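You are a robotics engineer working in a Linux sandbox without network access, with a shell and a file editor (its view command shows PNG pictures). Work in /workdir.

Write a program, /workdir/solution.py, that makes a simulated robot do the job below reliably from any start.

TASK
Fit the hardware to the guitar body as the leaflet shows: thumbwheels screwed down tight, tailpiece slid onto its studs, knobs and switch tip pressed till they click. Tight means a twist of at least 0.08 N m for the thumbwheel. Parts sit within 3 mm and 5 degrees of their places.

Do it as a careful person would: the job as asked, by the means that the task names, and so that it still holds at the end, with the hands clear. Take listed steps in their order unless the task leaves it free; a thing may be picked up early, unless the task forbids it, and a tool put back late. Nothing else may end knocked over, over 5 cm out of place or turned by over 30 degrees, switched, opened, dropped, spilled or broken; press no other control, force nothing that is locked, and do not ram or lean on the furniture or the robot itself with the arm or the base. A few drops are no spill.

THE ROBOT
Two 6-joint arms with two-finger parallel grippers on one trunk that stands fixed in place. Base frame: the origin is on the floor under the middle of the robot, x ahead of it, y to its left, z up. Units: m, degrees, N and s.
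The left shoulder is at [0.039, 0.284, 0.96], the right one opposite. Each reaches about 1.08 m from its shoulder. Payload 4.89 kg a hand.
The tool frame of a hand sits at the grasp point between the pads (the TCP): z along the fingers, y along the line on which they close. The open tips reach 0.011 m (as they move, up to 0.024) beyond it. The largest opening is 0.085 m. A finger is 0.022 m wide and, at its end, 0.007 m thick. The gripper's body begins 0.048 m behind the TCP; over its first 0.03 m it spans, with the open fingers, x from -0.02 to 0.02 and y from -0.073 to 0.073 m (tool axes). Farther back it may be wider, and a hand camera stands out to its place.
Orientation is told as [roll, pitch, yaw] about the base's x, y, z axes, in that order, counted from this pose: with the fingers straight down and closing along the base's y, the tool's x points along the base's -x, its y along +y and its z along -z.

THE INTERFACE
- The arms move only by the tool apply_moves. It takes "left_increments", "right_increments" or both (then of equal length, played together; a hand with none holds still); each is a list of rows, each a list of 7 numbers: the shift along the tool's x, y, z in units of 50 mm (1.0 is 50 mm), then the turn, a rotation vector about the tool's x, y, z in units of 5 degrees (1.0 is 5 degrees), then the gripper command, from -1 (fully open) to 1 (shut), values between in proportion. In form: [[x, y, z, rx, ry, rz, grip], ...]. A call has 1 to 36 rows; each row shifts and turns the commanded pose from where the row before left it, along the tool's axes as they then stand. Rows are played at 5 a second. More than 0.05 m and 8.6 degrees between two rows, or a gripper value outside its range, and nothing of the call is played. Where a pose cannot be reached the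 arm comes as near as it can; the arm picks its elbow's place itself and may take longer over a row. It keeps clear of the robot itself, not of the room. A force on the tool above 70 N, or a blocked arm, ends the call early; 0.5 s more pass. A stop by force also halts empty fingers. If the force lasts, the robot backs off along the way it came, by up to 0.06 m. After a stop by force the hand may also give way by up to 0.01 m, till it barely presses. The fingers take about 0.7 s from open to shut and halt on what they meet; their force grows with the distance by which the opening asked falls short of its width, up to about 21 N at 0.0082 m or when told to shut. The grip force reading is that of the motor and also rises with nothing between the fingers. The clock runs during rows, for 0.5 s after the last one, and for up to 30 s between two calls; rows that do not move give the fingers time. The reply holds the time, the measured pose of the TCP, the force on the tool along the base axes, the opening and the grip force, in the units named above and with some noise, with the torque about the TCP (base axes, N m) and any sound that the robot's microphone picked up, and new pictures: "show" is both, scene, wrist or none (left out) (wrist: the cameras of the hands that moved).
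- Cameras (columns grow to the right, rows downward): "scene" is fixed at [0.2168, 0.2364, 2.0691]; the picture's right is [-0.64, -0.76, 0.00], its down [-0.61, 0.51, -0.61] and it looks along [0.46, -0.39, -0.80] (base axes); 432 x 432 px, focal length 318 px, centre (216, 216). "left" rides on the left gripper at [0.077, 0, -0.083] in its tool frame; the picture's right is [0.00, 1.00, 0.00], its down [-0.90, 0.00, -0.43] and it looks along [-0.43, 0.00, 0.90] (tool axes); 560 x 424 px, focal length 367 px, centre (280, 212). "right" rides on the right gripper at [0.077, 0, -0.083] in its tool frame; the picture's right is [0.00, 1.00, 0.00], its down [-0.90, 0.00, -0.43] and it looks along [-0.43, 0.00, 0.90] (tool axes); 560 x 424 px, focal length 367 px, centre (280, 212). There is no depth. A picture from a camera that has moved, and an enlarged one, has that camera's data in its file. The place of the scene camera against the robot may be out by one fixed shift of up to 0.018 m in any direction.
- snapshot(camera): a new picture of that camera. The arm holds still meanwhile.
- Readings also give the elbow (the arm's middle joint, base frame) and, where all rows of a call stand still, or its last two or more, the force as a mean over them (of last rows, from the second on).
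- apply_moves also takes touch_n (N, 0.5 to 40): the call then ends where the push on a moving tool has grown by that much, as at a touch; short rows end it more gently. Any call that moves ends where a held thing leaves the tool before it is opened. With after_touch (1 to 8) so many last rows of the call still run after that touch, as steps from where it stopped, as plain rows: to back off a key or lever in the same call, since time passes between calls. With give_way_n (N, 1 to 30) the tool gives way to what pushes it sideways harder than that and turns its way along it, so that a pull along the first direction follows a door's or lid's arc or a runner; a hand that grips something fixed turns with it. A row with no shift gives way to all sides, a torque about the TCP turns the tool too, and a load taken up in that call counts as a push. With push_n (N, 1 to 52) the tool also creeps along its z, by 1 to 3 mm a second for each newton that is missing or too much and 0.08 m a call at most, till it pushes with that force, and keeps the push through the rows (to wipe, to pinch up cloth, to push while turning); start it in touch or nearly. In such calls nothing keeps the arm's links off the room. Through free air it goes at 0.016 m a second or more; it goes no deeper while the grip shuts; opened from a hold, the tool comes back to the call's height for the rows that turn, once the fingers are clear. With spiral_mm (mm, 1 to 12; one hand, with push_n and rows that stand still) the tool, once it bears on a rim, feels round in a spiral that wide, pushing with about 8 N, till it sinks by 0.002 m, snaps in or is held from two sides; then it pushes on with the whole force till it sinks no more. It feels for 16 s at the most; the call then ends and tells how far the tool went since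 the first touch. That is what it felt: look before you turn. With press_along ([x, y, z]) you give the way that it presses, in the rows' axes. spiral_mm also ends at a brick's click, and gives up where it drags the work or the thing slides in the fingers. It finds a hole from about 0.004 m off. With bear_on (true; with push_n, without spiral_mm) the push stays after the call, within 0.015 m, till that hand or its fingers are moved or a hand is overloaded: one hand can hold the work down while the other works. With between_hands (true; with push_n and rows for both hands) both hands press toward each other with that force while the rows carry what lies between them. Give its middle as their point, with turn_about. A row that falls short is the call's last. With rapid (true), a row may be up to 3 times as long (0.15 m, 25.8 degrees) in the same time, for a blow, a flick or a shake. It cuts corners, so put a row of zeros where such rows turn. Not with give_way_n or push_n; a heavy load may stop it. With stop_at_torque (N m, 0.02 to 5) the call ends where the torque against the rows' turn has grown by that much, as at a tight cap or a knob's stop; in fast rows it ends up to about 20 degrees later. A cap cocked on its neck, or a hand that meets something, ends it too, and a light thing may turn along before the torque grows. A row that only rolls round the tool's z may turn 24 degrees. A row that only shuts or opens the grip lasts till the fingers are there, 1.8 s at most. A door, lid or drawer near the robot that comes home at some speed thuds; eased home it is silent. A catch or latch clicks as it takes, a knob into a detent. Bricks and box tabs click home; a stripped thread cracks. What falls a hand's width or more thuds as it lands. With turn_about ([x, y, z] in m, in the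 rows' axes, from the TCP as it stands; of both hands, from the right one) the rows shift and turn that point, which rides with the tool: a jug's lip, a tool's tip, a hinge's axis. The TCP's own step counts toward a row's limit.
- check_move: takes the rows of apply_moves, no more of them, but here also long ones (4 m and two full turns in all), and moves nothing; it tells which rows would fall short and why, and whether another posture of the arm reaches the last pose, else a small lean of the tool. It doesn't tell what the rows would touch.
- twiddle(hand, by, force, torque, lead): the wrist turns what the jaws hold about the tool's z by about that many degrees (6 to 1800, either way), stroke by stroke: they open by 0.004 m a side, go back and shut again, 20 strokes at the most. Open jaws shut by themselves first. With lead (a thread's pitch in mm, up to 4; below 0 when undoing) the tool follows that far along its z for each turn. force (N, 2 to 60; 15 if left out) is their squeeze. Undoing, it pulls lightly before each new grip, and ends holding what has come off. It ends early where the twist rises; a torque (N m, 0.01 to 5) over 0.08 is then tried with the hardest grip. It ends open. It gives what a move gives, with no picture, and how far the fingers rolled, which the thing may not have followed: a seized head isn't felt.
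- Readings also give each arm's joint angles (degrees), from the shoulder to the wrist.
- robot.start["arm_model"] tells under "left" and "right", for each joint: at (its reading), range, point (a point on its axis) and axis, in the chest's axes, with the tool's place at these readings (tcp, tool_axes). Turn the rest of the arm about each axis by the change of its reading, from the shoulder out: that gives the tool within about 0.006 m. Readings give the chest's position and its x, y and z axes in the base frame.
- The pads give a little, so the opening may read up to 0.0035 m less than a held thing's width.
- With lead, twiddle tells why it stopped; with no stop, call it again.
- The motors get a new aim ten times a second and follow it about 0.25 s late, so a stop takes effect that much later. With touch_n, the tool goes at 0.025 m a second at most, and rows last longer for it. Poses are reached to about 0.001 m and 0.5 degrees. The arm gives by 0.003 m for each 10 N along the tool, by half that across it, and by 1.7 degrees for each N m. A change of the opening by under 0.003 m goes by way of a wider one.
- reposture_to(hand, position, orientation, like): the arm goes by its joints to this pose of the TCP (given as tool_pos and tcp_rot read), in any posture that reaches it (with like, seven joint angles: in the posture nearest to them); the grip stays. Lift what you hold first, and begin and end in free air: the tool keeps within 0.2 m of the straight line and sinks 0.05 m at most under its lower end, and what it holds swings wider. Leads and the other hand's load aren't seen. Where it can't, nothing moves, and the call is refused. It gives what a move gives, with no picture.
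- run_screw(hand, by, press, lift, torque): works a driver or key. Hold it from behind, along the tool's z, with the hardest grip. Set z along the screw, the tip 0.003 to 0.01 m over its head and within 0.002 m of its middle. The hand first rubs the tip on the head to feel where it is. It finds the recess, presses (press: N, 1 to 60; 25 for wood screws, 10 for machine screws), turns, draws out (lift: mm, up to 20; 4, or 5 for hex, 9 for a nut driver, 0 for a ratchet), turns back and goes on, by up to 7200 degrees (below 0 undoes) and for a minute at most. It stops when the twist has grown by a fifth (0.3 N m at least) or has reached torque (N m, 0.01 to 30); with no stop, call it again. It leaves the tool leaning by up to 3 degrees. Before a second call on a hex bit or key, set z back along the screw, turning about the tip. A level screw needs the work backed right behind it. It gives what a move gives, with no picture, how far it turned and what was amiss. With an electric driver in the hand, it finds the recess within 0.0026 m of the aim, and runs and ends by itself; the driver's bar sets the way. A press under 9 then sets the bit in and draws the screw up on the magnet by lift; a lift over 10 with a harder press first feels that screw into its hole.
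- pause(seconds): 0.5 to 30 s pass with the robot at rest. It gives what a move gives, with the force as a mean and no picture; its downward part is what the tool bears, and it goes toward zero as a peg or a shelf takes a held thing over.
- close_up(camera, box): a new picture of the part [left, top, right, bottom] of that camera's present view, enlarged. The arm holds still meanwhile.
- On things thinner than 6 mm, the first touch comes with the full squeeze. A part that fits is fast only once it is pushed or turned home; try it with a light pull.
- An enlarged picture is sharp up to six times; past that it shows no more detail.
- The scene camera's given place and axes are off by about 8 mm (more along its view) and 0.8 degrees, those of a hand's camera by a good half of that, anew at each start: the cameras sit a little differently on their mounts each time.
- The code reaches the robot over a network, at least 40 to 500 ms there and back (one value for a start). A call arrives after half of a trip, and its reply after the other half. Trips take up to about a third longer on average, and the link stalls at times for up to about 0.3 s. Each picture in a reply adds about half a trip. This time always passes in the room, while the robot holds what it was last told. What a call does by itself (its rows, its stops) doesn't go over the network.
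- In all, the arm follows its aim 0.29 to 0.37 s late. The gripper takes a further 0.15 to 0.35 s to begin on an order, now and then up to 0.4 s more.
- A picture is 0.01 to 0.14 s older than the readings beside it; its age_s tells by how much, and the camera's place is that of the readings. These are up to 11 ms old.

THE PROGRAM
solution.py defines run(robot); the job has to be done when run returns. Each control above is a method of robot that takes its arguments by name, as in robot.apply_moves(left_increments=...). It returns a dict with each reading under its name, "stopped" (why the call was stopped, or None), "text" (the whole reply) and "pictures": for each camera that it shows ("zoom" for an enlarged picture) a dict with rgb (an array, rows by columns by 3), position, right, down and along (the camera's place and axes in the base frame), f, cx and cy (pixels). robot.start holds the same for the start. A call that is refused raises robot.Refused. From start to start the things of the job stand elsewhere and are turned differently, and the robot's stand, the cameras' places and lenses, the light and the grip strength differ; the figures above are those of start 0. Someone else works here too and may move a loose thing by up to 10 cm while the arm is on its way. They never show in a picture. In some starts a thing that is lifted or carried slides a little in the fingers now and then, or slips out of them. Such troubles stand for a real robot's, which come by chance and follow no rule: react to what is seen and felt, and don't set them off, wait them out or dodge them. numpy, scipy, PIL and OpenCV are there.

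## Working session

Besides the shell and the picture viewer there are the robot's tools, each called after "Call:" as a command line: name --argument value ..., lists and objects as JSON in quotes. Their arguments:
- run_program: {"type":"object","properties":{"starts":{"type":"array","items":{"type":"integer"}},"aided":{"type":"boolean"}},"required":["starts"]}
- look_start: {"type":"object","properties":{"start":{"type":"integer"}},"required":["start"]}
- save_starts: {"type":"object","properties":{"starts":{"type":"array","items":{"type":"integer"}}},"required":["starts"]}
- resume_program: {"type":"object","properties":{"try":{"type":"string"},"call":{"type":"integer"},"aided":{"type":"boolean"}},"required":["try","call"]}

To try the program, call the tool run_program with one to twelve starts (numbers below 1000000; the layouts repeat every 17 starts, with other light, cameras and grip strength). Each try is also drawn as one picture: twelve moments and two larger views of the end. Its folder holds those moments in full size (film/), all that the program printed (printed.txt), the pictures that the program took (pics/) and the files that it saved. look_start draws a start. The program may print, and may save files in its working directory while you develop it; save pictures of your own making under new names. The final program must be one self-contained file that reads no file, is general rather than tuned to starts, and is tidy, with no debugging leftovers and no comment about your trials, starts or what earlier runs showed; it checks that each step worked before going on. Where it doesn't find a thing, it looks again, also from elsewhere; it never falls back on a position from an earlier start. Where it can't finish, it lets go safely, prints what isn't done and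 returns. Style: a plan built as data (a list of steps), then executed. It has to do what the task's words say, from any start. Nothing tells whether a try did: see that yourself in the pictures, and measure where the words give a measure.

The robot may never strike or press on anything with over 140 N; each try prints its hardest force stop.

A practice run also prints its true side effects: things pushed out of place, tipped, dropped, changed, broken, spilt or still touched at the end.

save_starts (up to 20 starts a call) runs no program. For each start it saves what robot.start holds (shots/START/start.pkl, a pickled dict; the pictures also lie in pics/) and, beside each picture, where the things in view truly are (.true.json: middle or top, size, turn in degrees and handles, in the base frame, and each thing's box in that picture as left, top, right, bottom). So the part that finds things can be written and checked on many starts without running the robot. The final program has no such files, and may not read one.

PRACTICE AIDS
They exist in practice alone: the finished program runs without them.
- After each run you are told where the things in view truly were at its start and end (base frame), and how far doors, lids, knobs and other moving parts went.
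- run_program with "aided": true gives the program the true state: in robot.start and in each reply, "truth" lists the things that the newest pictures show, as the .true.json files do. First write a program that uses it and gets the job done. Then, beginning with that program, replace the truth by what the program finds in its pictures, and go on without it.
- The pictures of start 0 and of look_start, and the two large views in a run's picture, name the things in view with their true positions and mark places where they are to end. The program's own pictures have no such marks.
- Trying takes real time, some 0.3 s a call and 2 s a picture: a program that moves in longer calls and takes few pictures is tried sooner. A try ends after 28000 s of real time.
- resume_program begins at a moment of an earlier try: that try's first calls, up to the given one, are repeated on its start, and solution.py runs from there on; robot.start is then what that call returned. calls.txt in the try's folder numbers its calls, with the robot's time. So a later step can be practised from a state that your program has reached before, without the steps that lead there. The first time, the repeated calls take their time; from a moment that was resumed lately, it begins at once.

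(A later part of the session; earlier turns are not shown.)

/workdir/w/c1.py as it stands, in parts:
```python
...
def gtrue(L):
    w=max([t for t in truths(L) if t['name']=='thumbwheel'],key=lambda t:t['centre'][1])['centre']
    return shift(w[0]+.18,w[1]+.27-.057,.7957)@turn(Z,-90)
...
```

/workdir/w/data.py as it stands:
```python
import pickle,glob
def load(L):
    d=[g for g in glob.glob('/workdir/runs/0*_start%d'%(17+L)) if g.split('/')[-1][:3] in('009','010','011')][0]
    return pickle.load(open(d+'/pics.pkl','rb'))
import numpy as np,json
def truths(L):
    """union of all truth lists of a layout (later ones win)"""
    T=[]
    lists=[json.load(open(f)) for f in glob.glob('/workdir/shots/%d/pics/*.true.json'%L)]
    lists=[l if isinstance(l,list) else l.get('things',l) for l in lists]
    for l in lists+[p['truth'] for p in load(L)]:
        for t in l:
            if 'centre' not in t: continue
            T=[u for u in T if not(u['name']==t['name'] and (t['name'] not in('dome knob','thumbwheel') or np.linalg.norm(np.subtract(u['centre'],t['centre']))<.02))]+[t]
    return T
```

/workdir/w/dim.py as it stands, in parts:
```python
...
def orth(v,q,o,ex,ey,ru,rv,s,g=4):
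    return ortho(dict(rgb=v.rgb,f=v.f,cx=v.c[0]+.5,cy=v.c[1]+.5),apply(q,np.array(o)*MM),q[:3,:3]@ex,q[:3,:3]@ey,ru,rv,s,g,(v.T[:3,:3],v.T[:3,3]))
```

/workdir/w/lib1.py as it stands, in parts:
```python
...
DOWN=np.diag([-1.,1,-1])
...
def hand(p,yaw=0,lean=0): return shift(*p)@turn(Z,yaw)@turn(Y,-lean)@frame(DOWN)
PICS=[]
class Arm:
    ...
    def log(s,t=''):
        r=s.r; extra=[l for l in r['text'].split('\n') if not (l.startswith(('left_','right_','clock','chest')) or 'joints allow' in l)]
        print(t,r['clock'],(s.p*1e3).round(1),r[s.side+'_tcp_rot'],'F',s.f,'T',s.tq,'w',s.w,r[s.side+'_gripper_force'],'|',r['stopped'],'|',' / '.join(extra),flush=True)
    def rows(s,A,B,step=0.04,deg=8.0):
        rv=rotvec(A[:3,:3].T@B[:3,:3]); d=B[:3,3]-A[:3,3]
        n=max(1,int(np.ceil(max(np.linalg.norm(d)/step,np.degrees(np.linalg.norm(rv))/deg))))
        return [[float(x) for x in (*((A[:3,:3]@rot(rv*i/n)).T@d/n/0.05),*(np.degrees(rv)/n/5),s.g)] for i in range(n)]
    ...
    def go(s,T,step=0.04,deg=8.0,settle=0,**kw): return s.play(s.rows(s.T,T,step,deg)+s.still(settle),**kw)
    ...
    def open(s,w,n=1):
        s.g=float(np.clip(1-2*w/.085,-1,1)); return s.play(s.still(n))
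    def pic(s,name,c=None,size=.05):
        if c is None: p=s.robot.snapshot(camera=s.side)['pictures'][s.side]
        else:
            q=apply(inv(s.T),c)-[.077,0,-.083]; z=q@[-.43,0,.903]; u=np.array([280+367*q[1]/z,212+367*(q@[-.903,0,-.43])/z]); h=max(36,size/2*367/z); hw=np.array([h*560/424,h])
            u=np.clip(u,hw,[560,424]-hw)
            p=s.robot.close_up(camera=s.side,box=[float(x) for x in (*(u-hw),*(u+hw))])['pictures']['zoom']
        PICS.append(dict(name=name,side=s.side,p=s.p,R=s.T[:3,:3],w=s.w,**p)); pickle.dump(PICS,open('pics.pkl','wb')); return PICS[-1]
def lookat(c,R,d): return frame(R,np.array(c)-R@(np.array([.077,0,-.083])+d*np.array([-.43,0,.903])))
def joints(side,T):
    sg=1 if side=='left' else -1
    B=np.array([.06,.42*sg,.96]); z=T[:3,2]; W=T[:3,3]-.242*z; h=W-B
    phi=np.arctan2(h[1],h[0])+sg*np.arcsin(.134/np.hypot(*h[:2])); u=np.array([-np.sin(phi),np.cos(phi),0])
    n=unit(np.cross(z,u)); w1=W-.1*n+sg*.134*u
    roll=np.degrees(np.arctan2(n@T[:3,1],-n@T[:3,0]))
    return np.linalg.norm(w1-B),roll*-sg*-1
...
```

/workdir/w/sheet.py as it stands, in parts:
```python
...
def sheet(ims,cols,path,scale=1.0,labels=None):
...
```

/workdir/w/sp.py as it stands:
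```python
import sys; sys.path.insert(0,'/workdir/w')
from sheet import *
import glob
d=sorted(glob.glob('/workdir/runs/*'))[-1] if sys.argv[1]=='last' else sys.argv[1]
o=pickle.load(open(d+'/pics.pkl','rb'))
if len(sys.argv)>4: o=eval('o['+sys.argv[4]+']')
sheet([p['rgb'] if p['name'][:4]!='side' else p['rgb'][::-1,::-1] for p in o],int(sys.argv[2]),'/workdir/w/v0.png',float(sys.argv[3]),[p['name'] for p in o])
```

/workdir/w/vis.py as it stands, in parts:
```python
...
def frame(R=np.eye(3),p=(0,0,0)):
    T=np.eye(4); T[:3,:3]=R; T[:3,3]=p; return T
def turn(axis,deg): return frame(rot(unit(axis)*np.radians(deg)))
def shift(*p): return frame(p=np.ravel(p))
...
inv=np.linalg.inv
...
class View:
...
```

View /workdir/w/v0.png

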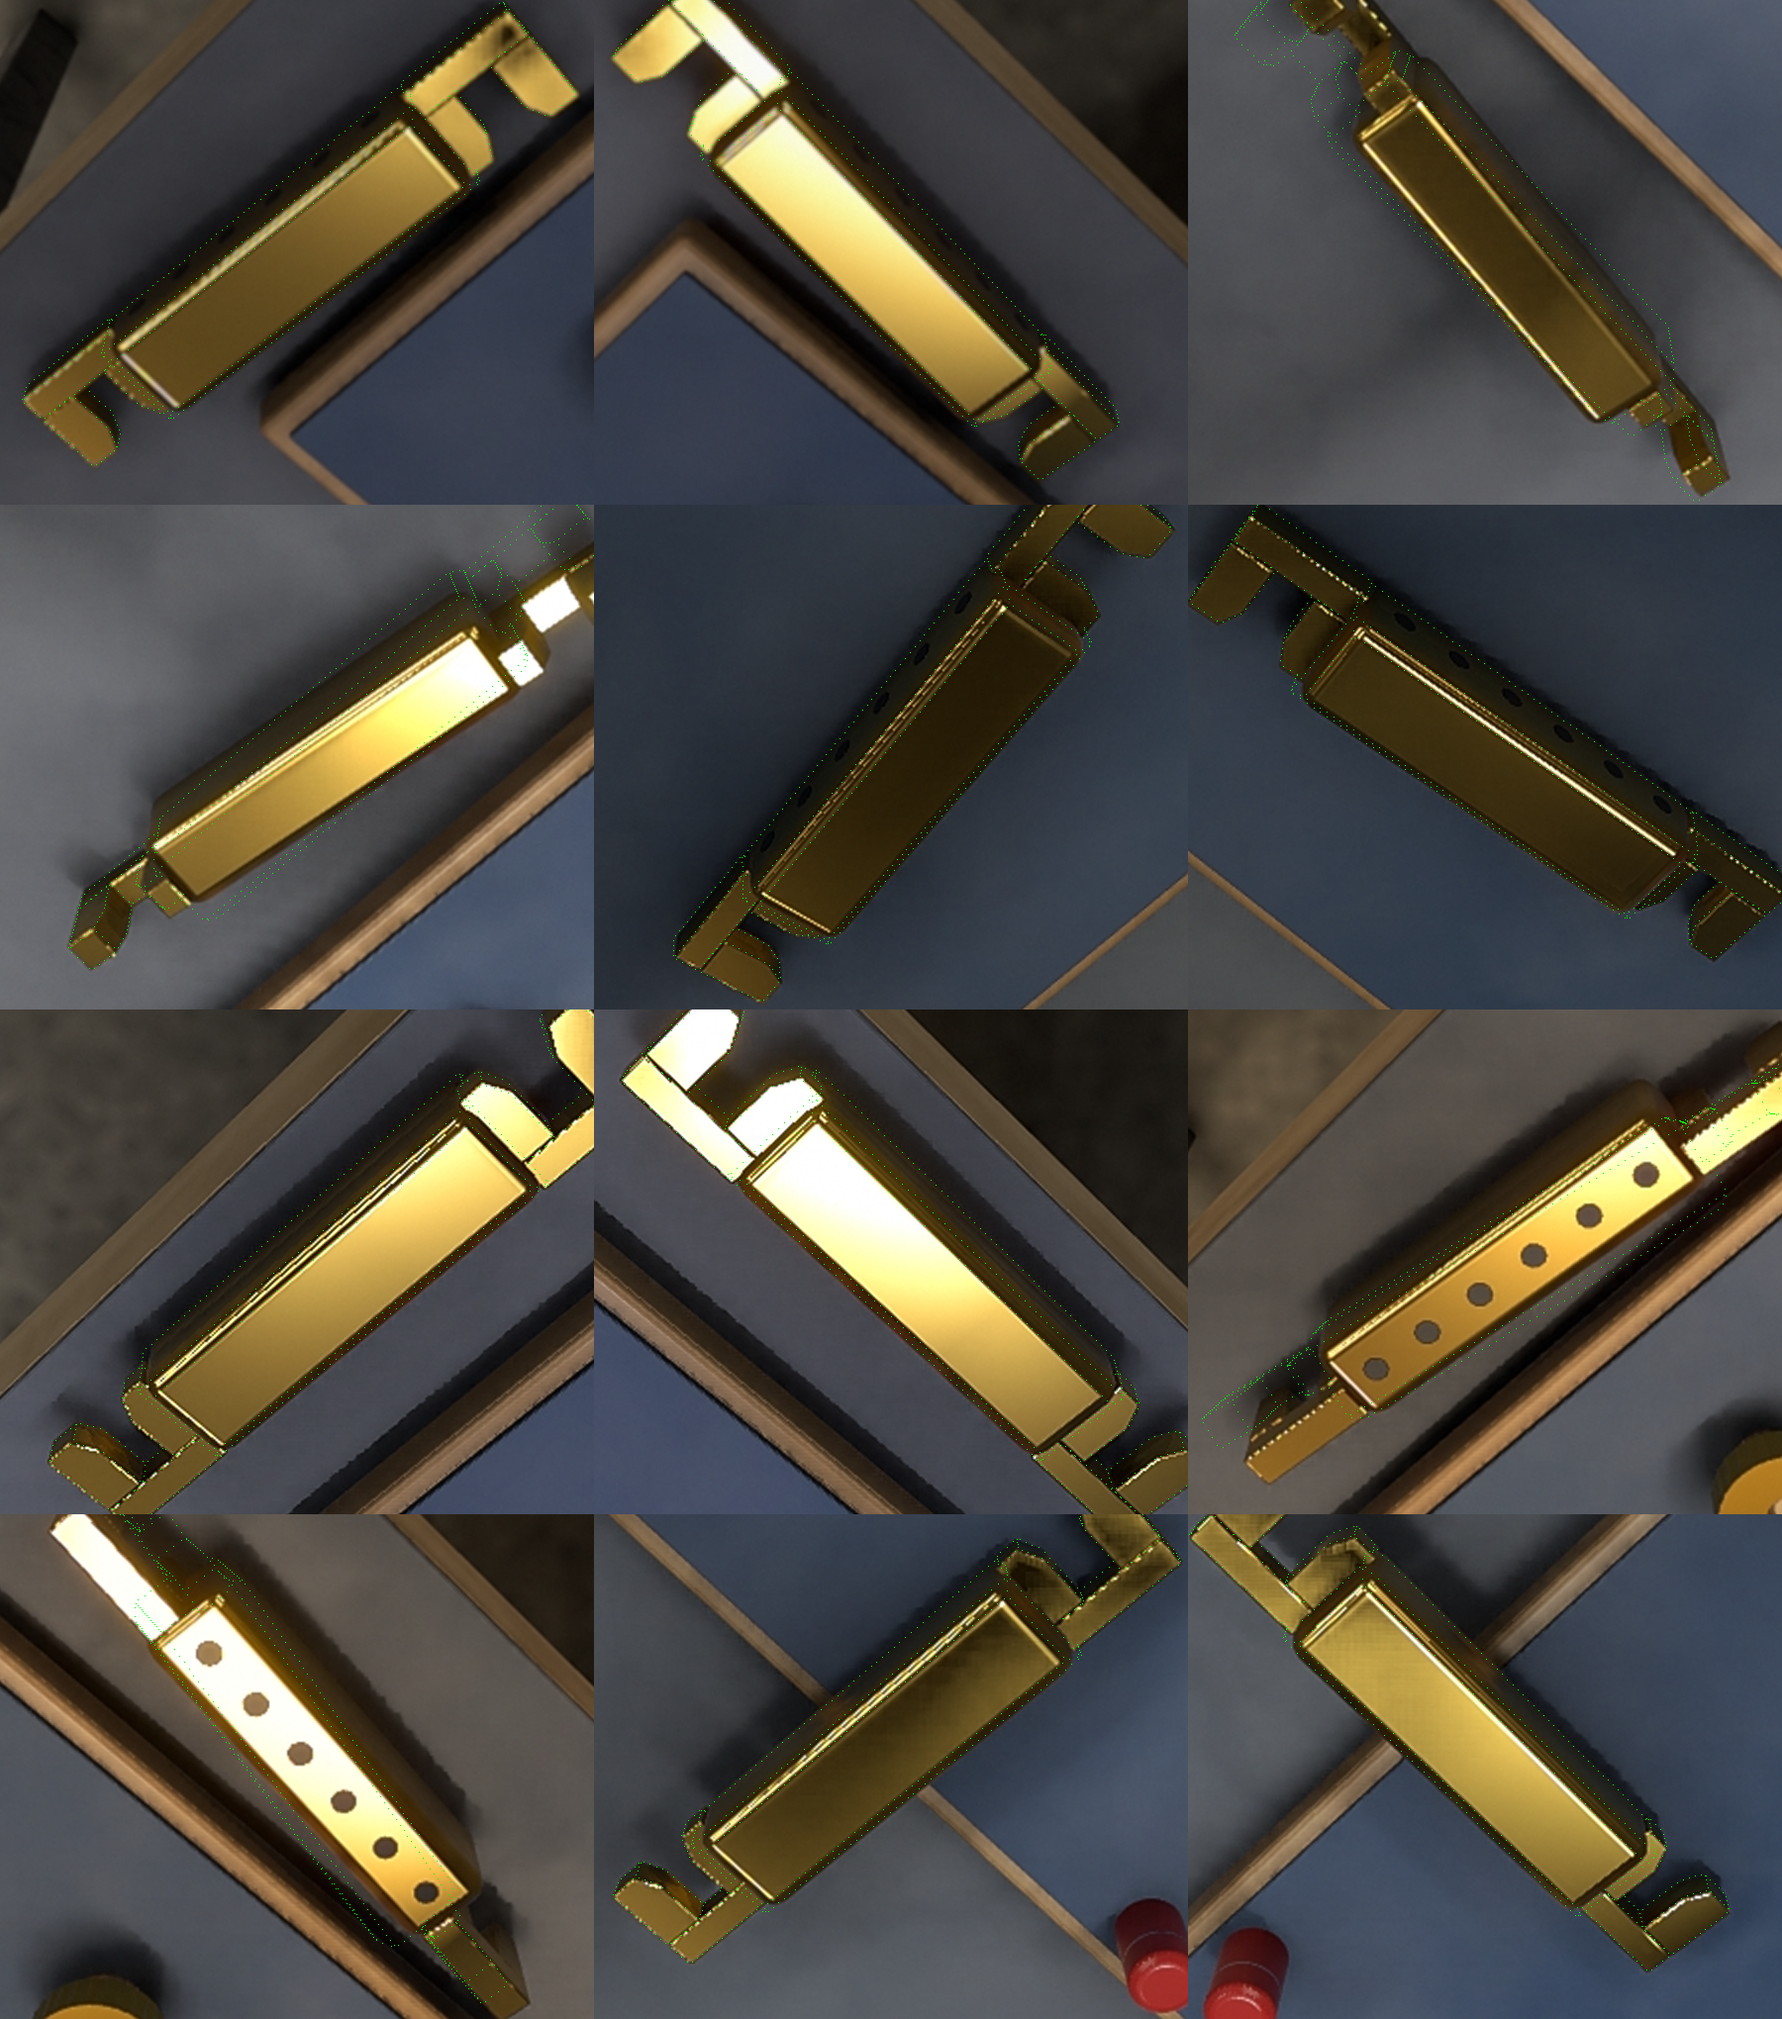

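```bash
cd /workdir/w; python3 -c "
import pickle,numpy as np
s=pickle.load(open('../shots/0/start.pkl','rb'))
print(s.keys())
for k,v in s['arm_model'].items():
    print(k)
    for kk,vv in (v.items() if isinstance(v,dict) else enumerate(v)): print('  ',kk,vv)
o=pickle.load(open('../runs/006_start9/pics.pkl','rb')); print([(i,p['name'],p['side'],p['w'],round(p['f'])) for i,p in enumerate(o)])
"; sed -n 1,200p lib0.py | grep -n "class Kin" -A28; python3 sp.py ../runs/006_start9 5 .65
```

```text
dict_keys(['stopped', 'text', 'clock', 'left_tool_pos', 'left_tcp_rot', 'left_contact_force', 'left_wrist_torque', 'left_width', 'left_gripper_force', 'left_joint angles', 'left_elbow', 'right_tool_pos', 'right_tcp_rot', 'right_contact_force', 'right_wrist_torque', 'right_width', 'right_gripper_force', 'right_joint angles', 'right_elbow', 'chest position', 'chest axes', 'pictures', 'arm_model'])
left
   at [8.77, -0.25, 0.0, 100.15, 99.9, 90.0, 8.77]
   range [[-170.0, 170.0], [-95.0, 112.0], [0.0, 0.0], [2.0, 164.0], [-66.0, 273.0], [-170.0, 170.0], [-175.0, 175.0]]
   point [[0.06, 0.42, 0.0], [0.039, 0.2836, 0.0], [0.039, 0.2836, 0.0], [0.0571, 0.4134, 0.425], [0.4388, 0.3545, 0.3576], [0.4194, 0.229, 0.3576], [0.5182, 0.2137, 0.2576]]
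   axis [[0.0, 0.0, -1.0], [0.1525, 0.9883, 0.0], [0.0, 0.0, 0.0], [0.1525, 0.9883, 0.0], [-0.1525, -0.9883, 0.0], [0.9883, -0.1525, 0.0], [0.0, 0.0, 1.0]]
   slides [False, False, False, False, False, False, False]
   tcp [0.5182, 0.2137, 0.1155]
   tool_axes [[-1.0, 0.0, 0.0], [0.0, 1.0, 0.0], [0.0, 0.0, -1.0]]
right
   at [12.59, 3.94, 0.0, 97.68, 101.66, 89.97, 12.6]
   range [[-170.0, 170.0], [-95.0, 112.0], [0.0, 0.0], [2.0, 164.0], [-66.0, 273.0], [-170.0, 170.0], [-175.0, 175.0]]
   point [[0.06, -0.42, 0.0], [0.0299, -0.2853, 0.0], [0.0299, -0.2853, 0.0], [0.087, -0.4068, 0.424], [0.4617, -0.3231, 0.345], [0.4341, -0.1992, 0.345], [0.5317, -0.1773, 0.2451]]
   axis [[0.0, 0.0, 1.0], [-0.2179, 0.976, 0.0], [0.0, 0.0, 0.0], [-0.2179, 0.976, 0.0], [0.2179, -0.976, 0.0], [-0.976, -0.2179, -0.0006], [0.0004, 0.0006, -1.0]]
   slides [False, False, False, False, False, False, False]
   tcp [0.5318, -0.1772, 0.103]
   tool_axes [[-1.0, 0.0002, -0.0004], [0.0002, 1.0, 0.0006], [0.0004, 0.0006, -1.0]]
[(0, 'open0.085', 'right', 0.0855, 367), (1, 'open0.05', 'right', 0.0505, 367), (2, 'open0.03', 'right', 0.0305, 367), (3, 'open0.021', 'right', 0.021, 367), (4, 'open0.012', 'right', 0.0122, 367), (5, 'open0', 'right', 0.0001, 367), (6, 'around', 'right', 0.0319, 1069), (7, 'shut', 'right', 0.0212, 1069), (8, 'held', 'right', 0.0212, 1069), (9, 'over', 'right', 0.0212, 1069), (10, 'side', 'left', 0.0854, 1520), (11, 'side', 'left', 0.0854, 1520), (12, 'side', 'left', 0.0854, 1520), (13, 'on', 'right', 0.0323, 1069)]
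32:class Kin:
33-    def __init__(s,start,side):
34-        m=start['arm_model'][side]; k=[0,1,3,4,5,6]
35-        s.at=np.array(m['at'])[k]; s.rng=np.array(m['range'])[k]
36-        s.pt=np.array(m['point'])[k]+start['chest position']; s.ax=np.array(m['axis'])[k]
37-        s.ax/=np.linalg.norm(s.ax,axis=1)[:,None]
38-        s.tcp=np.array(m['tcp'])+start['chest position']; s.R=np.array(m['tool_axes']).T
39-    def fk(s,q):
40-        R=np.eye(3); t=np.zeros(3); P=[];A=[]
41-        for i in range(6):
42-            P.append(R@s.pt[i]+t); A.append(R@s.ax[i])
43-            Q=cv2.Rodrigues(s.ax[i]*np.radians(q[i]-s.at[i]))[0]
44-            t=t+R@(s.pt[i]-Q@s.pt[i]); R=R@Q
45-        return R@s.tcp+t,R@s.R,np.array(P),np.array(A)
46-    def ik(s,p,R,q=None):
47-        q=(s.at if q is None else q).copy()
48-        for it in range(60):
49-            p1,R1,P,A=s.fk(q)
50-            e=np.r_[p-p1,0.3*cv2.Rodrigues(R@R1.T)[0].ravel()]
51-            if np.linalg.norm(e)<2e-4: return q
52-            J=np.vstack([np.cross(A,p1-P).T,0.3*A.T])
53-            d=np.degrees(np.linalg.solve(J.T@J+1e-5*np.eye(6),J.T@e))
54-            q=q+d*min(1,20/np.abs(d).max()); q[:5]=np.clip(q[:5],s.rng[:5,0],s.rng[:5,1])
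55-        return None
56-CAM=np.array([0.077,0,-0.083]); LOOK=np.array([-0.43,0,0.903])
57-def view(target,R,d):
58-    return np.array(target)-R@(CAM+d*LOOK)
```

View /workdir/w/v0.png

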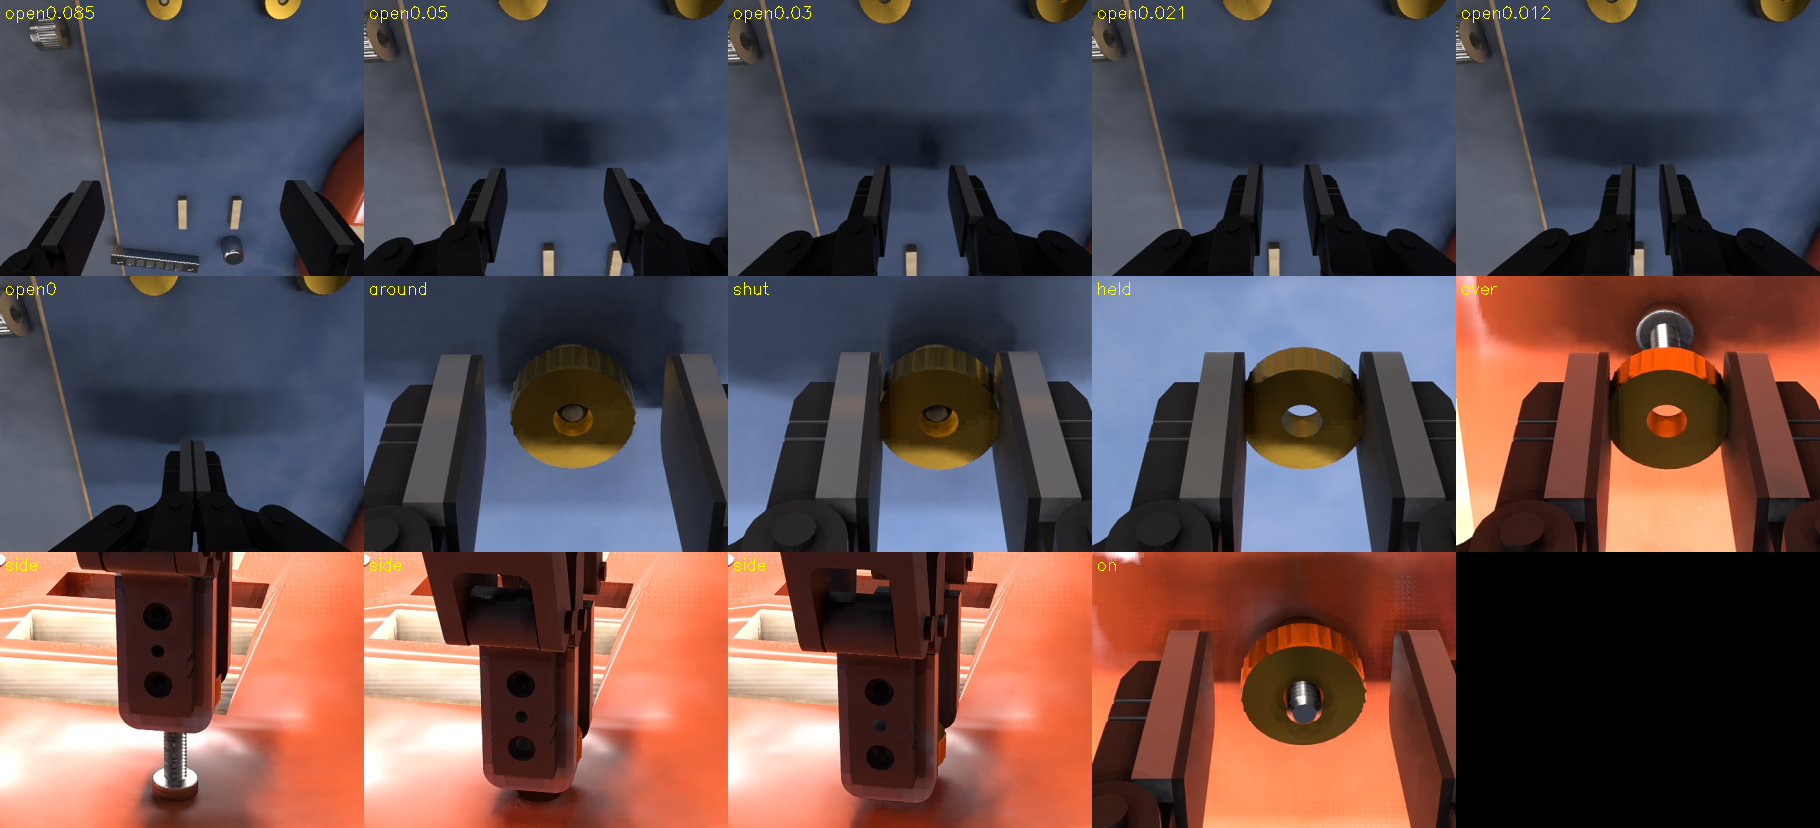

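```bash
cd /workdir; cat > w/e5.py <<'E'
def run(robot):
    A={s:Arm(robot,s) for s in('left','right')}; l,r=A['left'],A['right']
    c=np.array([.62,-.12,.98])
    r.go(hand(c,0)); 
    l.go(lookat(c+[0,0,.06],hand([0,0,0],-90,60)[:3,:3],.36),settle=2); l.log()
    for yaw,w in((0,.085),(0,.025),(90,.025),(90,.045),(90,.085)):
        r.open(w); r.go(hand(c,yaw),settle=2); p=l.pic('%d %.3f'%(yaw,w)); p['other']=r.T
    pickle.dump(PICS,open('pics.pkl','wb'))
    r.open(.028); l.open(.028)
    c=np.array([.62,0,.95])
    def grasp(sg,lean,off,flip):
        # long axis along y, each hand rolled 45 deg about it
        return shift(*c)@turn(Y,45*sg)@shift(0,sg*off,0)@turn(X,-sg*lean)@turn(Z,90+180*flip)@frame(DOWN)@shift(0,0,-.02)
    for lean in(30,45):
      for turnz in(0,):
        Tr=grasp(-1,lean,.018,1); Tl=grasp(1,lean,.018,0)
        print('joints',joints('right',Tr),joints('left',Tl))
        l.go(Tl@shift(0,0,-.12),settle=1); l.log('l')
        r.go(Tr,settle=1); r.log('r'); print(r.r['right_joint angles'],l.r['left_joint angles'])
        print(robot.check_move(left_increments=l.rows(l.T,Tl,.01))['text'])
        l.go(Tl,.01,settle=2,touch_n=3); l.log('l'); print((inv(Tl)@l.T)[:3,3]*1e3)
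        l.pic('l'); r.pic('r'); PICS.append(dict(name='scene',**robot.close_up(camera='scene',box=[200,170,360,330])['pictures']['zoom']))
        l.go(Tl@shift(0,0,-.12))
    pickle.dump(PICS,open('pics.pkl','wb'))
E
cat w/vis.py w/lib1.py w/e5.py > solution.py
```

```text
(no output)
```

Call:
run_program --starts '[6]' --aided true

```text
start 6: the program ran to its end; ended at 44 s after 35 calls; force stops 0; side effects: none; picture: runs/012_start6/film.png
truly, at the start (base frame, m): cream pickup middle [0.633, 0.199, 0.767], turned 28.0 degrees; black pickup middle [0.661, 0.495, 0.753], turned -112.0 degrees; silver pickup middle [0.778, 0.422, 0.767], turned -152.0 degrees; saddle bridge middle [0.84, -0.178, 0.761], turned -89.0 degrees; tailpiece middle [0.759, -0.328, 0.761], turned 178.0 degrees; thumbwheel middle [0.655, -0.205, 0.765], turned -90.0 degrees; thumbwheel middle [0.655, -0.275, 0.765], turned -90.0 degrees; dome knob middle [0.645, -0.161, 0.763], turned 57.0 degrees; dome knob middle [0.655, -0.015, 0.763], turned 88.0 degrees; switch tip middle [0.819, -0.323, 0.763], turned -70.0 degrees; guitar body middle [0.835, 0.065, 0.786], turned -90.0 degrees; blue kit board middle [0.805, 0.06, 0.753], turned -90.0 degrees
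truly, at the end (base frame, m): cream pickup middle [0.633, 0.199, 0.767], turned 28.0 degrees; black pickup middle [0.661, 0.495, 0.753], turned -112.0 degrees; silver pickup middle [0.778, 0.422, 0.767], turned -152.0 degrees; saddle bridge middle [0.84, -0.178, 0.761], turned -89.0 degrees; tailpiece middle [0.759, -0.328, 0.761], turned 178.0 degrees; dome knob middle [0.655, -0.015, 0.763], turned 88.0 degrees; switch tip middle [0.819, -0.323, 0.763], turned -70.0 degrees; blue kit board middle [0.805, 0.06, 0.753], turned -90.0 degrees; guitar body middle [0.835, 0.065, 0.786], turned -90.0 degrees
 5.7 [ 620.2  129.1 1094. ] [-0.3, -60.3, -89.5] F [ 0.5  0.2 -1.1] T [0.01 0.   0.  ] w 0.0853 0.1 | None | 
joints (np.float64(0.4066215485601735), np.float64(-103.20444410658656)) (np.float64(0.7140935657487488), np.float64(-99.38312501306028))
l 30.3 [ 649.4  112.3 1074. ] [57.7, -45.7, -173.3] F [-0.2  1.1 -0.6] T [-0.02  0.03  0.  ] w 0.028 0.1 | None | left hand out of reach, approached as far as the arm can: row 7 (row 7: joint 6 at its end (1 is at the shoulder); short by 0.003 m and 5.0 degrees)
r 35.8 [607.  -27.9 962.7] [49.3, 20.6, -67.7] F [ 0.7  0.2 -0.1] T [ 0.01 -0.04 -0.03] w 0.0285 0.1 | None | 
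[18.1, 23.4, 0.0, 120.6, 194.4, 73.5, 103.2] [-3.5, 27.8, 0.0, 77.7, 63.6, 30.1, -175.5]
left hand would fall short: row 1, 2, 3, 4, 5, 6, 7, 8, 9, 10, 11, 12, 13, 14, 15 (row 1: joint 6 at its end (1 is at the shoulder); short by 0.008 m and 6.0 degrees; another posture of the arm reaches the last pose)
l 37.0 [ 649.6  110.9 1072.9] [57.8, -45.2, -173.3] F [0.5 0.4 0.4] T [-0.02  0.    0.01] w 0.028 0.0 | None | left hand out of reach, approached as far as the arm can: row 1 (row 1: joint 6 at its end (1 is at the shoulder); short by 0.007 m and 6.0 degrees)
[ -26.5369   65.9731 -119.8368]
joints (np.float64(0.40123262421936695), np.float64(-99.39679163956053)) (np.float64(0.6609567752443455), np.float64(-97.36169352787005))
l 39.9 [ 650.6  108.6 1072.4] [57.5, -44.2, -173.7] F [ 0.2  0.6 -0.4] T [ 0.   -0.03 -0.01] w 0.028 0.1 | None | left hand out of reach, approached as far as the arm can: row 1 (row 1: joint 6 at its end (1 is at the shoulder); short by 0.005 m and 7.0 degrees)
r 41.4 [610.3 -31.7 959.9] [55.0, 30.1, -54.7] F [-0.6 -0.8  0. ] T [-0.05 -0.01 -0.04] w 0.0285 0.1 | None | 
[10.6, 27.5, 0.0, 121.3, 200.2, 52.8, 99.6] [-3.1, 27.8, 0.0, 77.9, 65.4, 30.4, -175.4]
left hand would fall short: row 1, 2, 3, 4, 5, 6, 7, 8, 9, 10, 11, 12, 13, 14 (row 1: joint 6 at its end (1 is at the shoulder); short by 0.007 m and 6.0 degrees; another posture of the arm reaches the last pose)
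l 42.6 [ 650.2  106.1 1070.4] [57.2, -43.1, -173.5] F [ 0.9 -0.1 -0.1] T [0. 0. 0.] w 0.028 0.1 | None | left hand out of reach, approached as far as the arm can: row 1 (row 1: joint 6 at its end (1 is at the shoulder); short by 0.008 m and 6.0 degrees)
[  13.0039   63.781  -117.5961]
```

```bash
cd /workdir/w; python3 -c "
from dim import *
o=pickle.load(open('../runs/012_start6/pics.pkl','rb'))
ims=[]
for p in o[:5]:
    v=View(p); e=X if p['name'][0]=='0' else Y
    ims.append(orth(v,p['other'],[0,0,0],e,Z,(-120,120),(-260,40),2.6,20))
sheet(ims+[cv2.resize(o[1]['rgb'],None,fx=1.1,fy=1.1)],3,'v0.png')"
```

```text
(no output)
```

View /workdir/w/v0.png

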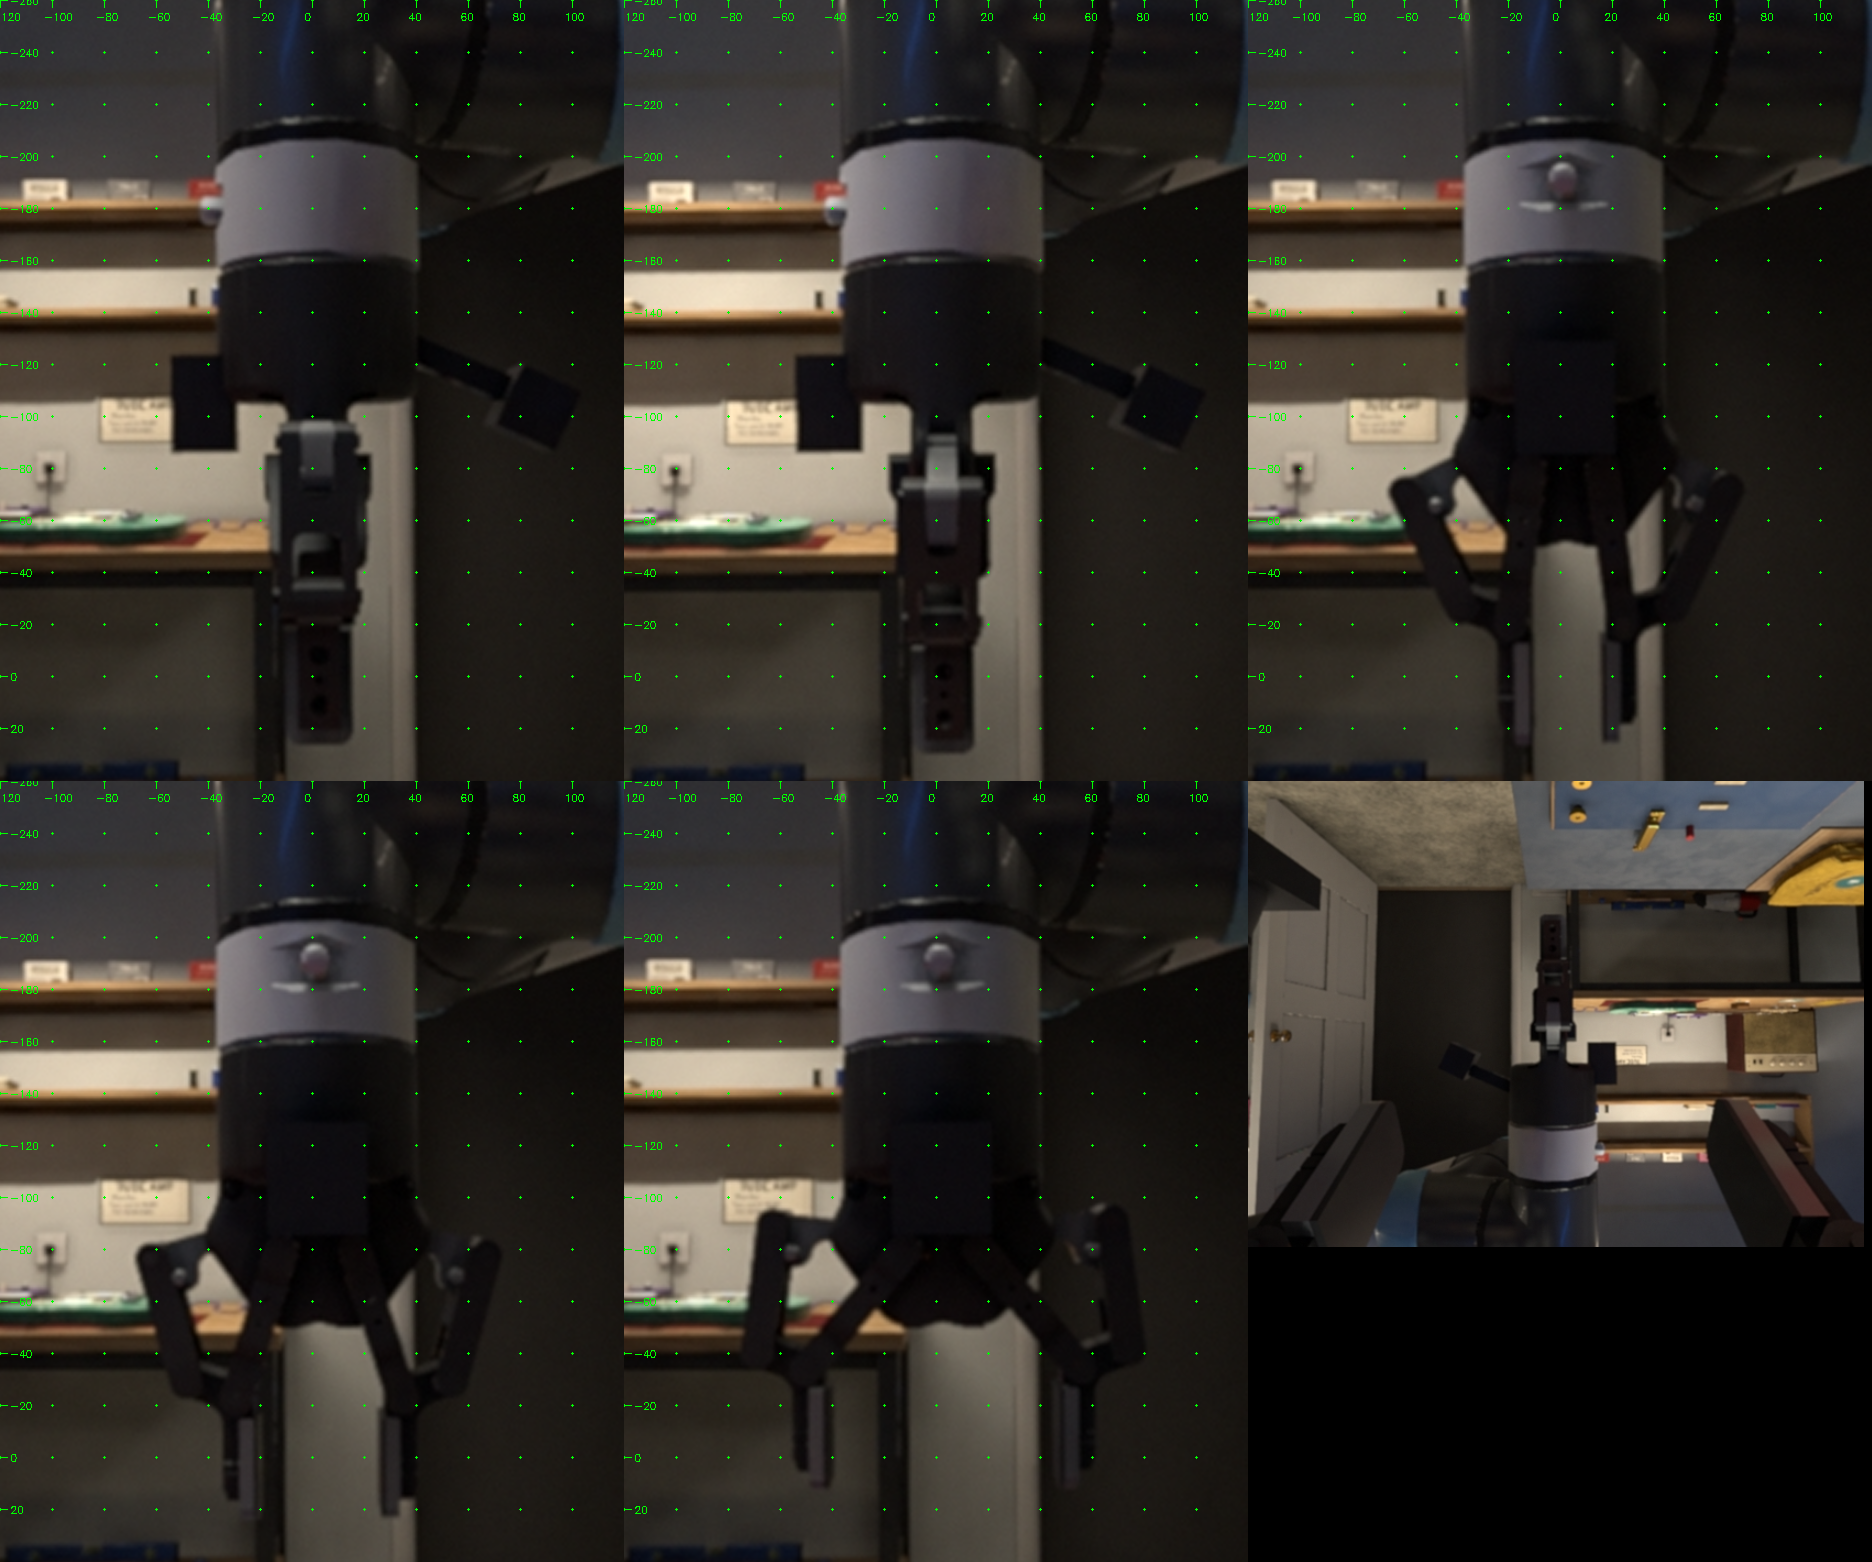

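```bash
cd /workdir; cat w/e3.py | head -50; cut -c1-170 runs/008_start9/printed.txt | head -70
```

```text
def run(robot):
    b=Arm(robot,'left')
    C=b.T.copy(); out=[]
    def mv(d,settle=1,pr=True,**kw):
        nonlocal C
        N=shift(*np.array(d)*MM)@C; b.play(b.rows(C,N,**kw)+b.still(settle)); C=N
        out.append((tuple(d),((b.p-C[:3,3])*1e3).round(1)))
    def flush(t):
        print(t,' '.join('%s>%s'%(str(d).replace(' ',''),','.join('%.1f'%x for x in e)) for d,e in out)); out.clear()
    mv((200,0,-150),3); mv((0,0,0),3); flush('go')
    for i in range(3): mv((0,0,10)); mv((0,0,-10))
    flush('updown')
    for i in range(10): mv((.4,0,0))
    flush('x')
    for i in range(8): mv((0,.4,0))
    flush('y')
    for i in range(10): mv((0,0,-.5))
    flush('z')
    for i in range(6): mv((0,0,-2),step=.0002)
    flush('zslow')
    for i in range(5): mv((0,0,-3),step=.003)
    flush('z3')
    for i in range(4):
        N=shift(0,0,.003)@C; b.play(b.rows(C,N)+b.rows(N,C)+b.still(1)); out.append((0,((b.p-C[:3,3])*1e3).round(1)))
    flush('there and back')
    for i in range(4):
        N=shift(0,0,-.004)@C; b.play(b.rows(C,N,step=.001),touch_n=3); C=N; out.append((0,((b.p-C[:3,3])*1e3).round(1)))
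    flush('touch')
    for i in range(5):
        N=C@turn(Z,2); b.play(b.rows(C,N)+b.still(1)); C=N; out.append((b.r['left_tcp_rot'],((b.p-C[:3,3])*1e3).round(1)))
    flush('roll')
    for i in range(6):
        N=C@turn(Y,.2); b.play(b.rows(C,N)+b.still(1)); C=N; out.append((b.r['left_tcp_rot'],((b.p-C[:3,3])*1e3).round(1)))
    flush('pitch')
go (200,0,-150)>1.2,0.4,0.8 (0,0,0)>1.3,0.4,0.9
updown (0,0,10)>1.5,0.5,0.7 (0,0,-10)>1.5,0.4,1.4 (0,0,10)>0.4,-0.1,0.9 (0,0,-10)>0.4,0.0,-0.6 (0,0,10)>-0.8,0.7,-0.3 (0,0,-10)>-0.2,-0.3,-0.6
x (0.4,0,0)>0.2,0.2,-0.7 (0.4,0,0)>-0.2,0.2,-0.7 (0.4,0,0)>0.5,-0.7,0.3 (0.4,0,0)>0.1,-0.7,0.3 (0.4,0,0)>-0.3,-0.7,0.3 (0.4,0,0)>0.3,-0.4,0.1 (0.4,0,0)>0.6,-0.2,0.1 (0.4,
y (0,0.4,0)>0.5,-0.4,0.1 (0,0.4,0)>0.5,-0.8,0.1 (0,0.4,0)>0.3,0.1,0.2 (0,0.4,0)>1.0,-0.2,-0.7 (0,0.4,0)>-0.1,-0.2,-0.1 (0,0.4,0)>-0.1,-0.6,-0.0 (0,0.4,0)>-0.2,-0.2,0.2 (0
z (0,0,-0.5)>-0.2,-0.6,0.6 (0,0,-0.5)>0.4,-0.0,0.1 (0,0,-0.5)>0.3,-0.0,0.7 (0,0,-0.5)>0.6,-0.1,0.4 (0,0,-0.5)>0.5,-0.1,-0.1 (0,0,-0.5)>0.5,-0.1,0.5 (0,0,-0.5)>0.6,-0.1,-0
zslow (0,0,-2)>0.4,-0.1,0.3 (0,0,-2)>0.8,-0.1,0.4 (0,0,-2)>0.6,-0.0,-0.9 (0,0,-2)>-0.6,0.3,-0.7 (0,0,-2)>0.4,1.0,-1.0 (0,0,-2)>0.8,0.2,-0.8
z3 (0,0,-3)>0.5,0.1,-0.8 (0,0,-3)>0.8,-0.7,-0.6 (0,0,-3)>-0.4,-0.2,-0.8 (0,0,-3)>0.2,-0.9,-1.2 (0,0,-3)>0.2,-0.9,-0.7
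there and back 0>-0.4,-1.0,-0.2 0>-0.7,-0.2,-0.1 0>0.7,0.3,-1.5 0>0.7,0.3,-1.7
touch 0>0.1,-0.2,-0.1 0>0.1,0.1,-0.4 0>0.2,-0.2,-1.7 0>0.2,-0.5,-0.6
roll [0.0,0.0,-2.0]>0.2,-0.4,-1.5 [0.0,0.0,-4.1]>0.2,-0.4,-1.5 [0.0,0.0,-6.1]>0.2,-0.4,-1.5 [0.0,0.0,-8.1]>0.2,-0.4,-1.5 [0.0,0.0,-9.9]>0.2,-0.4,-1.5
pitch [0.0,0.0,-9.9]>0.2,-0.4,-1.5 [0.0,0.0,-9.9]>1.5,-0.8,-0.5 [-0.3,0.4,-9.9]>0.2,-0.2,-0.2 [0.2,0.7,-9.9]>0.2,-0.4,-0.2 [-0.1,1.1,-9.9]>0.4,-0.2,-1.3 [-0.1,1.1,-9.9]>0
```

```bash
mkdir -p /workdir/src; cd /workdir/src; cat > a_geometry.py <<'E'
"""Fit the hardware to the guitar body in the order that the leaflet shows.

Every thing is found by fitting a model of its edges to pictures from the hand
cameras.  A part is gripped, turned upright and regripped where needed, brought
to its place, put in by feel, and checked by eye before the next step begins.

Lengths are in metres; the outlines of things are given in millimetres.
A pose is a 4 x 4 matrix in the base frame.
"""
from dataclasses import dataclass, field
from functools import lru_cache
from itertools import permutations, product

import cv2
import numpy as np
from scipy.spatial import ConvexHull, cKDTree
from scipy.spatial.transform import Rotation

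MM = 1e-3
X, Y, Z = np.eye(3)
inv = np.linalg.inv
norm = np.linalg.norm


class Trouble(Exception):
    """A step did not go as it should."""


# ---------------------------------------------------------------- geometry

def unit(v):
    v = np.asarray(v, float)
    return v / np.maximum(norm(v, axis=-1, keepdims=True), 1e-12)


def dot(a, b):
    return (a * b).sum(-1)


def angle(a, b):
    return np.degrees(np.arccos(np.clip(dot(unit(a), unit(b)), -1, 1)))


def frame(axes=np.eye(3), origin=(0, 0, 0)):
    pose = np.eye(4)
    pose[:3, :3], pose[:3, 3] = axes, origin
    return pose


def shift(*origin):
    return frame(origin=np.ravel(origin))


def twist(motion):
    """The pose that turns by motion[:3] (a rotation vector) and shifts by motion[3:]."""
    return frame(cv2.Rodrigues(np.array(motion[:3], float))[0], motion[3:])


def turn(axis, degrees):
    return twist([*unit(axis) * np.radians(degrees), 0, 0, 0])


def turn_about(point, axis, degrees):
    return shift(point) @ turn(axis, degrees) @ shift(-point)


def rotvec(pose):
    return Rotation.from_matrix(pose[..., :3, :3]).as_rotvec()


def apply(pose, points):
    """Points moved by a pose, or by each of a stack of poses."""
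    moved = np.atleast_2d(points) @ pose[..., :3, :3].swapaxes(-1, -2) + pose[..., None, :3, 3]
    return moved[..., 0, :] if np.ndim(points) == 1 else moved


def ring(radius, z, x=0, y=0, count=32):
    a = np.arange(count) * 2 * np.pi / count
    return np.c_[x + radius * np.cos(a), y + radius * np.sin(a), np.full(count, z)]


def rect(width, length, z, x=0, y=0):
    return np.array([[x + a * width / 2, y + b * length / 2, z] for a, b in ((1, 1), (-1, 1), (-1, -1), (1, -1))])


def box(width, length, bottom, top, x=0, y=0):
    return np.vstack([rect(width, length, z, x, y) for z in (bottom, top)])


def lathe(profile, x=0, y=0, count=32):
    return np.vstack([ring(radius, z, x, y, count) for radius, z in profile])


def prism(outline, bottom, top):
    return np.array([[x, y, z] for z in (bottom, top) for x, y in outline], float)


def lattice(xs, ys, zs):
    return np.array(list(product(xs, ys, zs)), float)


class Shape:
    """Convex solids and flat markings, kept as points along their edges."""

    def __init__(self, solids=(), marks=(), spacing=1.5):
        self.solids, self.planes, edges = [s * MM for s in solids], [], []
        for k, corners in enumerate(solids):
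            hull = ConvexHull(corners)
            normals = hull.equations[:, :3]
            self.planes.append(np.unique(hull.equations.round(5), axis=0) * [1, 1, 1, MM])
            for i, neighbours in enumerate(hull.neighbors):
                for opposite, j in enumerate(neighbours):
                    bend = normals[i] @ normals[j]
                    if j > i and bend < 0.9995:
                        a, b = corners[np.delete(hull.simplices[i], opposite)]
                        edges.append((a, b, normals[i], normals[j], bend > 0.9, k))
        for line in marks:
            facing = unit(np.cross(line[1] - line[0], line[2] - line[1]))
            edges += [(a, b, facing, facing, False, -1) for a, b in zip(line, np.roll(line, -1, 0))]
        rows = []
        for a, b, first, second, smooth, owner in edges:
            count = max(1, round(norm(b - a) / spacing))
            rows += [np.r_[(a + (b - a) * (i + 0.5) / count) * MM, unit(b - a), first, second,
                           smooth, owner, norm(b - a) / count] for i in range(count)]
        rows = np.array(rows)
        self.points, self.tangents, self.first, self.second = np.split(rows[:, :12], 4, 1)
        self.smooth, self.owner, self.length = rows[:, 12] > 0, rows[:, 13], rows[:, 14]
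        self.corners = np.vstack([*solids, *marks]) * MM

    def hides(self, points, eye, owner=None, grow=0.0):
        """Which of the points lie behind a solid, as seen from the eye."""
        hidden = np.zeros(len(points), bool)
        for k, planes in enumerate(self.planes):
            near = points @ planes[:, :3].T + planes[:, 3] - grow
            far = planes[:, :3] @ eye + planes[:, 3] - grow
            with np.errstate(divide="ignore", invalid="ignore"):
                crossing = near / (near - far)
            enter = np.where(near > 0, np.where(far < near, crossing, np.inf), 0).max(1)
            leave = np.where((far > 0) & (far > near), crossing, 1).min(1)
            hidden |= (enter < leave) if owner is None else (enter < leave) & (owner != k)
        return hidden

    def visible(self, eye):
        """The indices of the edge points that show; a smooth edge shows only as an outline."""
        sight = unit(eye - self.points)
        a, b = dot(sight, self.first) > 0, dot(sight, self.second) > 0
        i = np.flatnonzero(np.where(self.smooth, a != b, a | b))
        return i[~self.hides(self.points[i] + sight[i] * 0.3 * MM, eye, self.owner[i], -0.1 * MM)]
E
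cd ../w; cat > c6.py <<'E'
from c1 import *
F=pickle.load(open('fix.pkl','rb'))
ims=[]
for L,z,sc in((6,0,1.7),(6,-41.5,1.7)):
    o=load(L); g=gtrue(L); acc=[]
    for p in o:
        if p['name'] in('over','cal'):
            v=View(p,F[L,p['side']]); v.rgb=v.rgb.copy(); v.rgb[290:,:170]=0; v.rgb[290:,390:]=0
            im=orth(v,g,[0,0,z],X,-Y,(-520,560),(-260,260),sc,0).astype(float); im[im.sum(2)<3]=np.nan; acc.append(im)
    im=np.nan_to_num(np.nanmedian(acc,0)).astype(np.uint8)
    for a in range(-500,560,20):
        cv2.putText(im,str(a),(int((a+520)*sc)-10,12+10*(a//20%2)),0,.33,(0,255,0),1)
        for b in range(-240,260,20): cv2.circle(im,(int((a+520)*sc),int((b+260)*sc)),1,(0,255,0),-1)
    for b in range(-240,260,20): cv2.putText(im,str(-b),(2,int((b+260)*sc)+3),0,.33,(0,255,0),1)
    ims.append(im)
sheet(ims,1,'v0.png')
E
python3 c6.py 2>/dev/null
```

```text
(no output)
```

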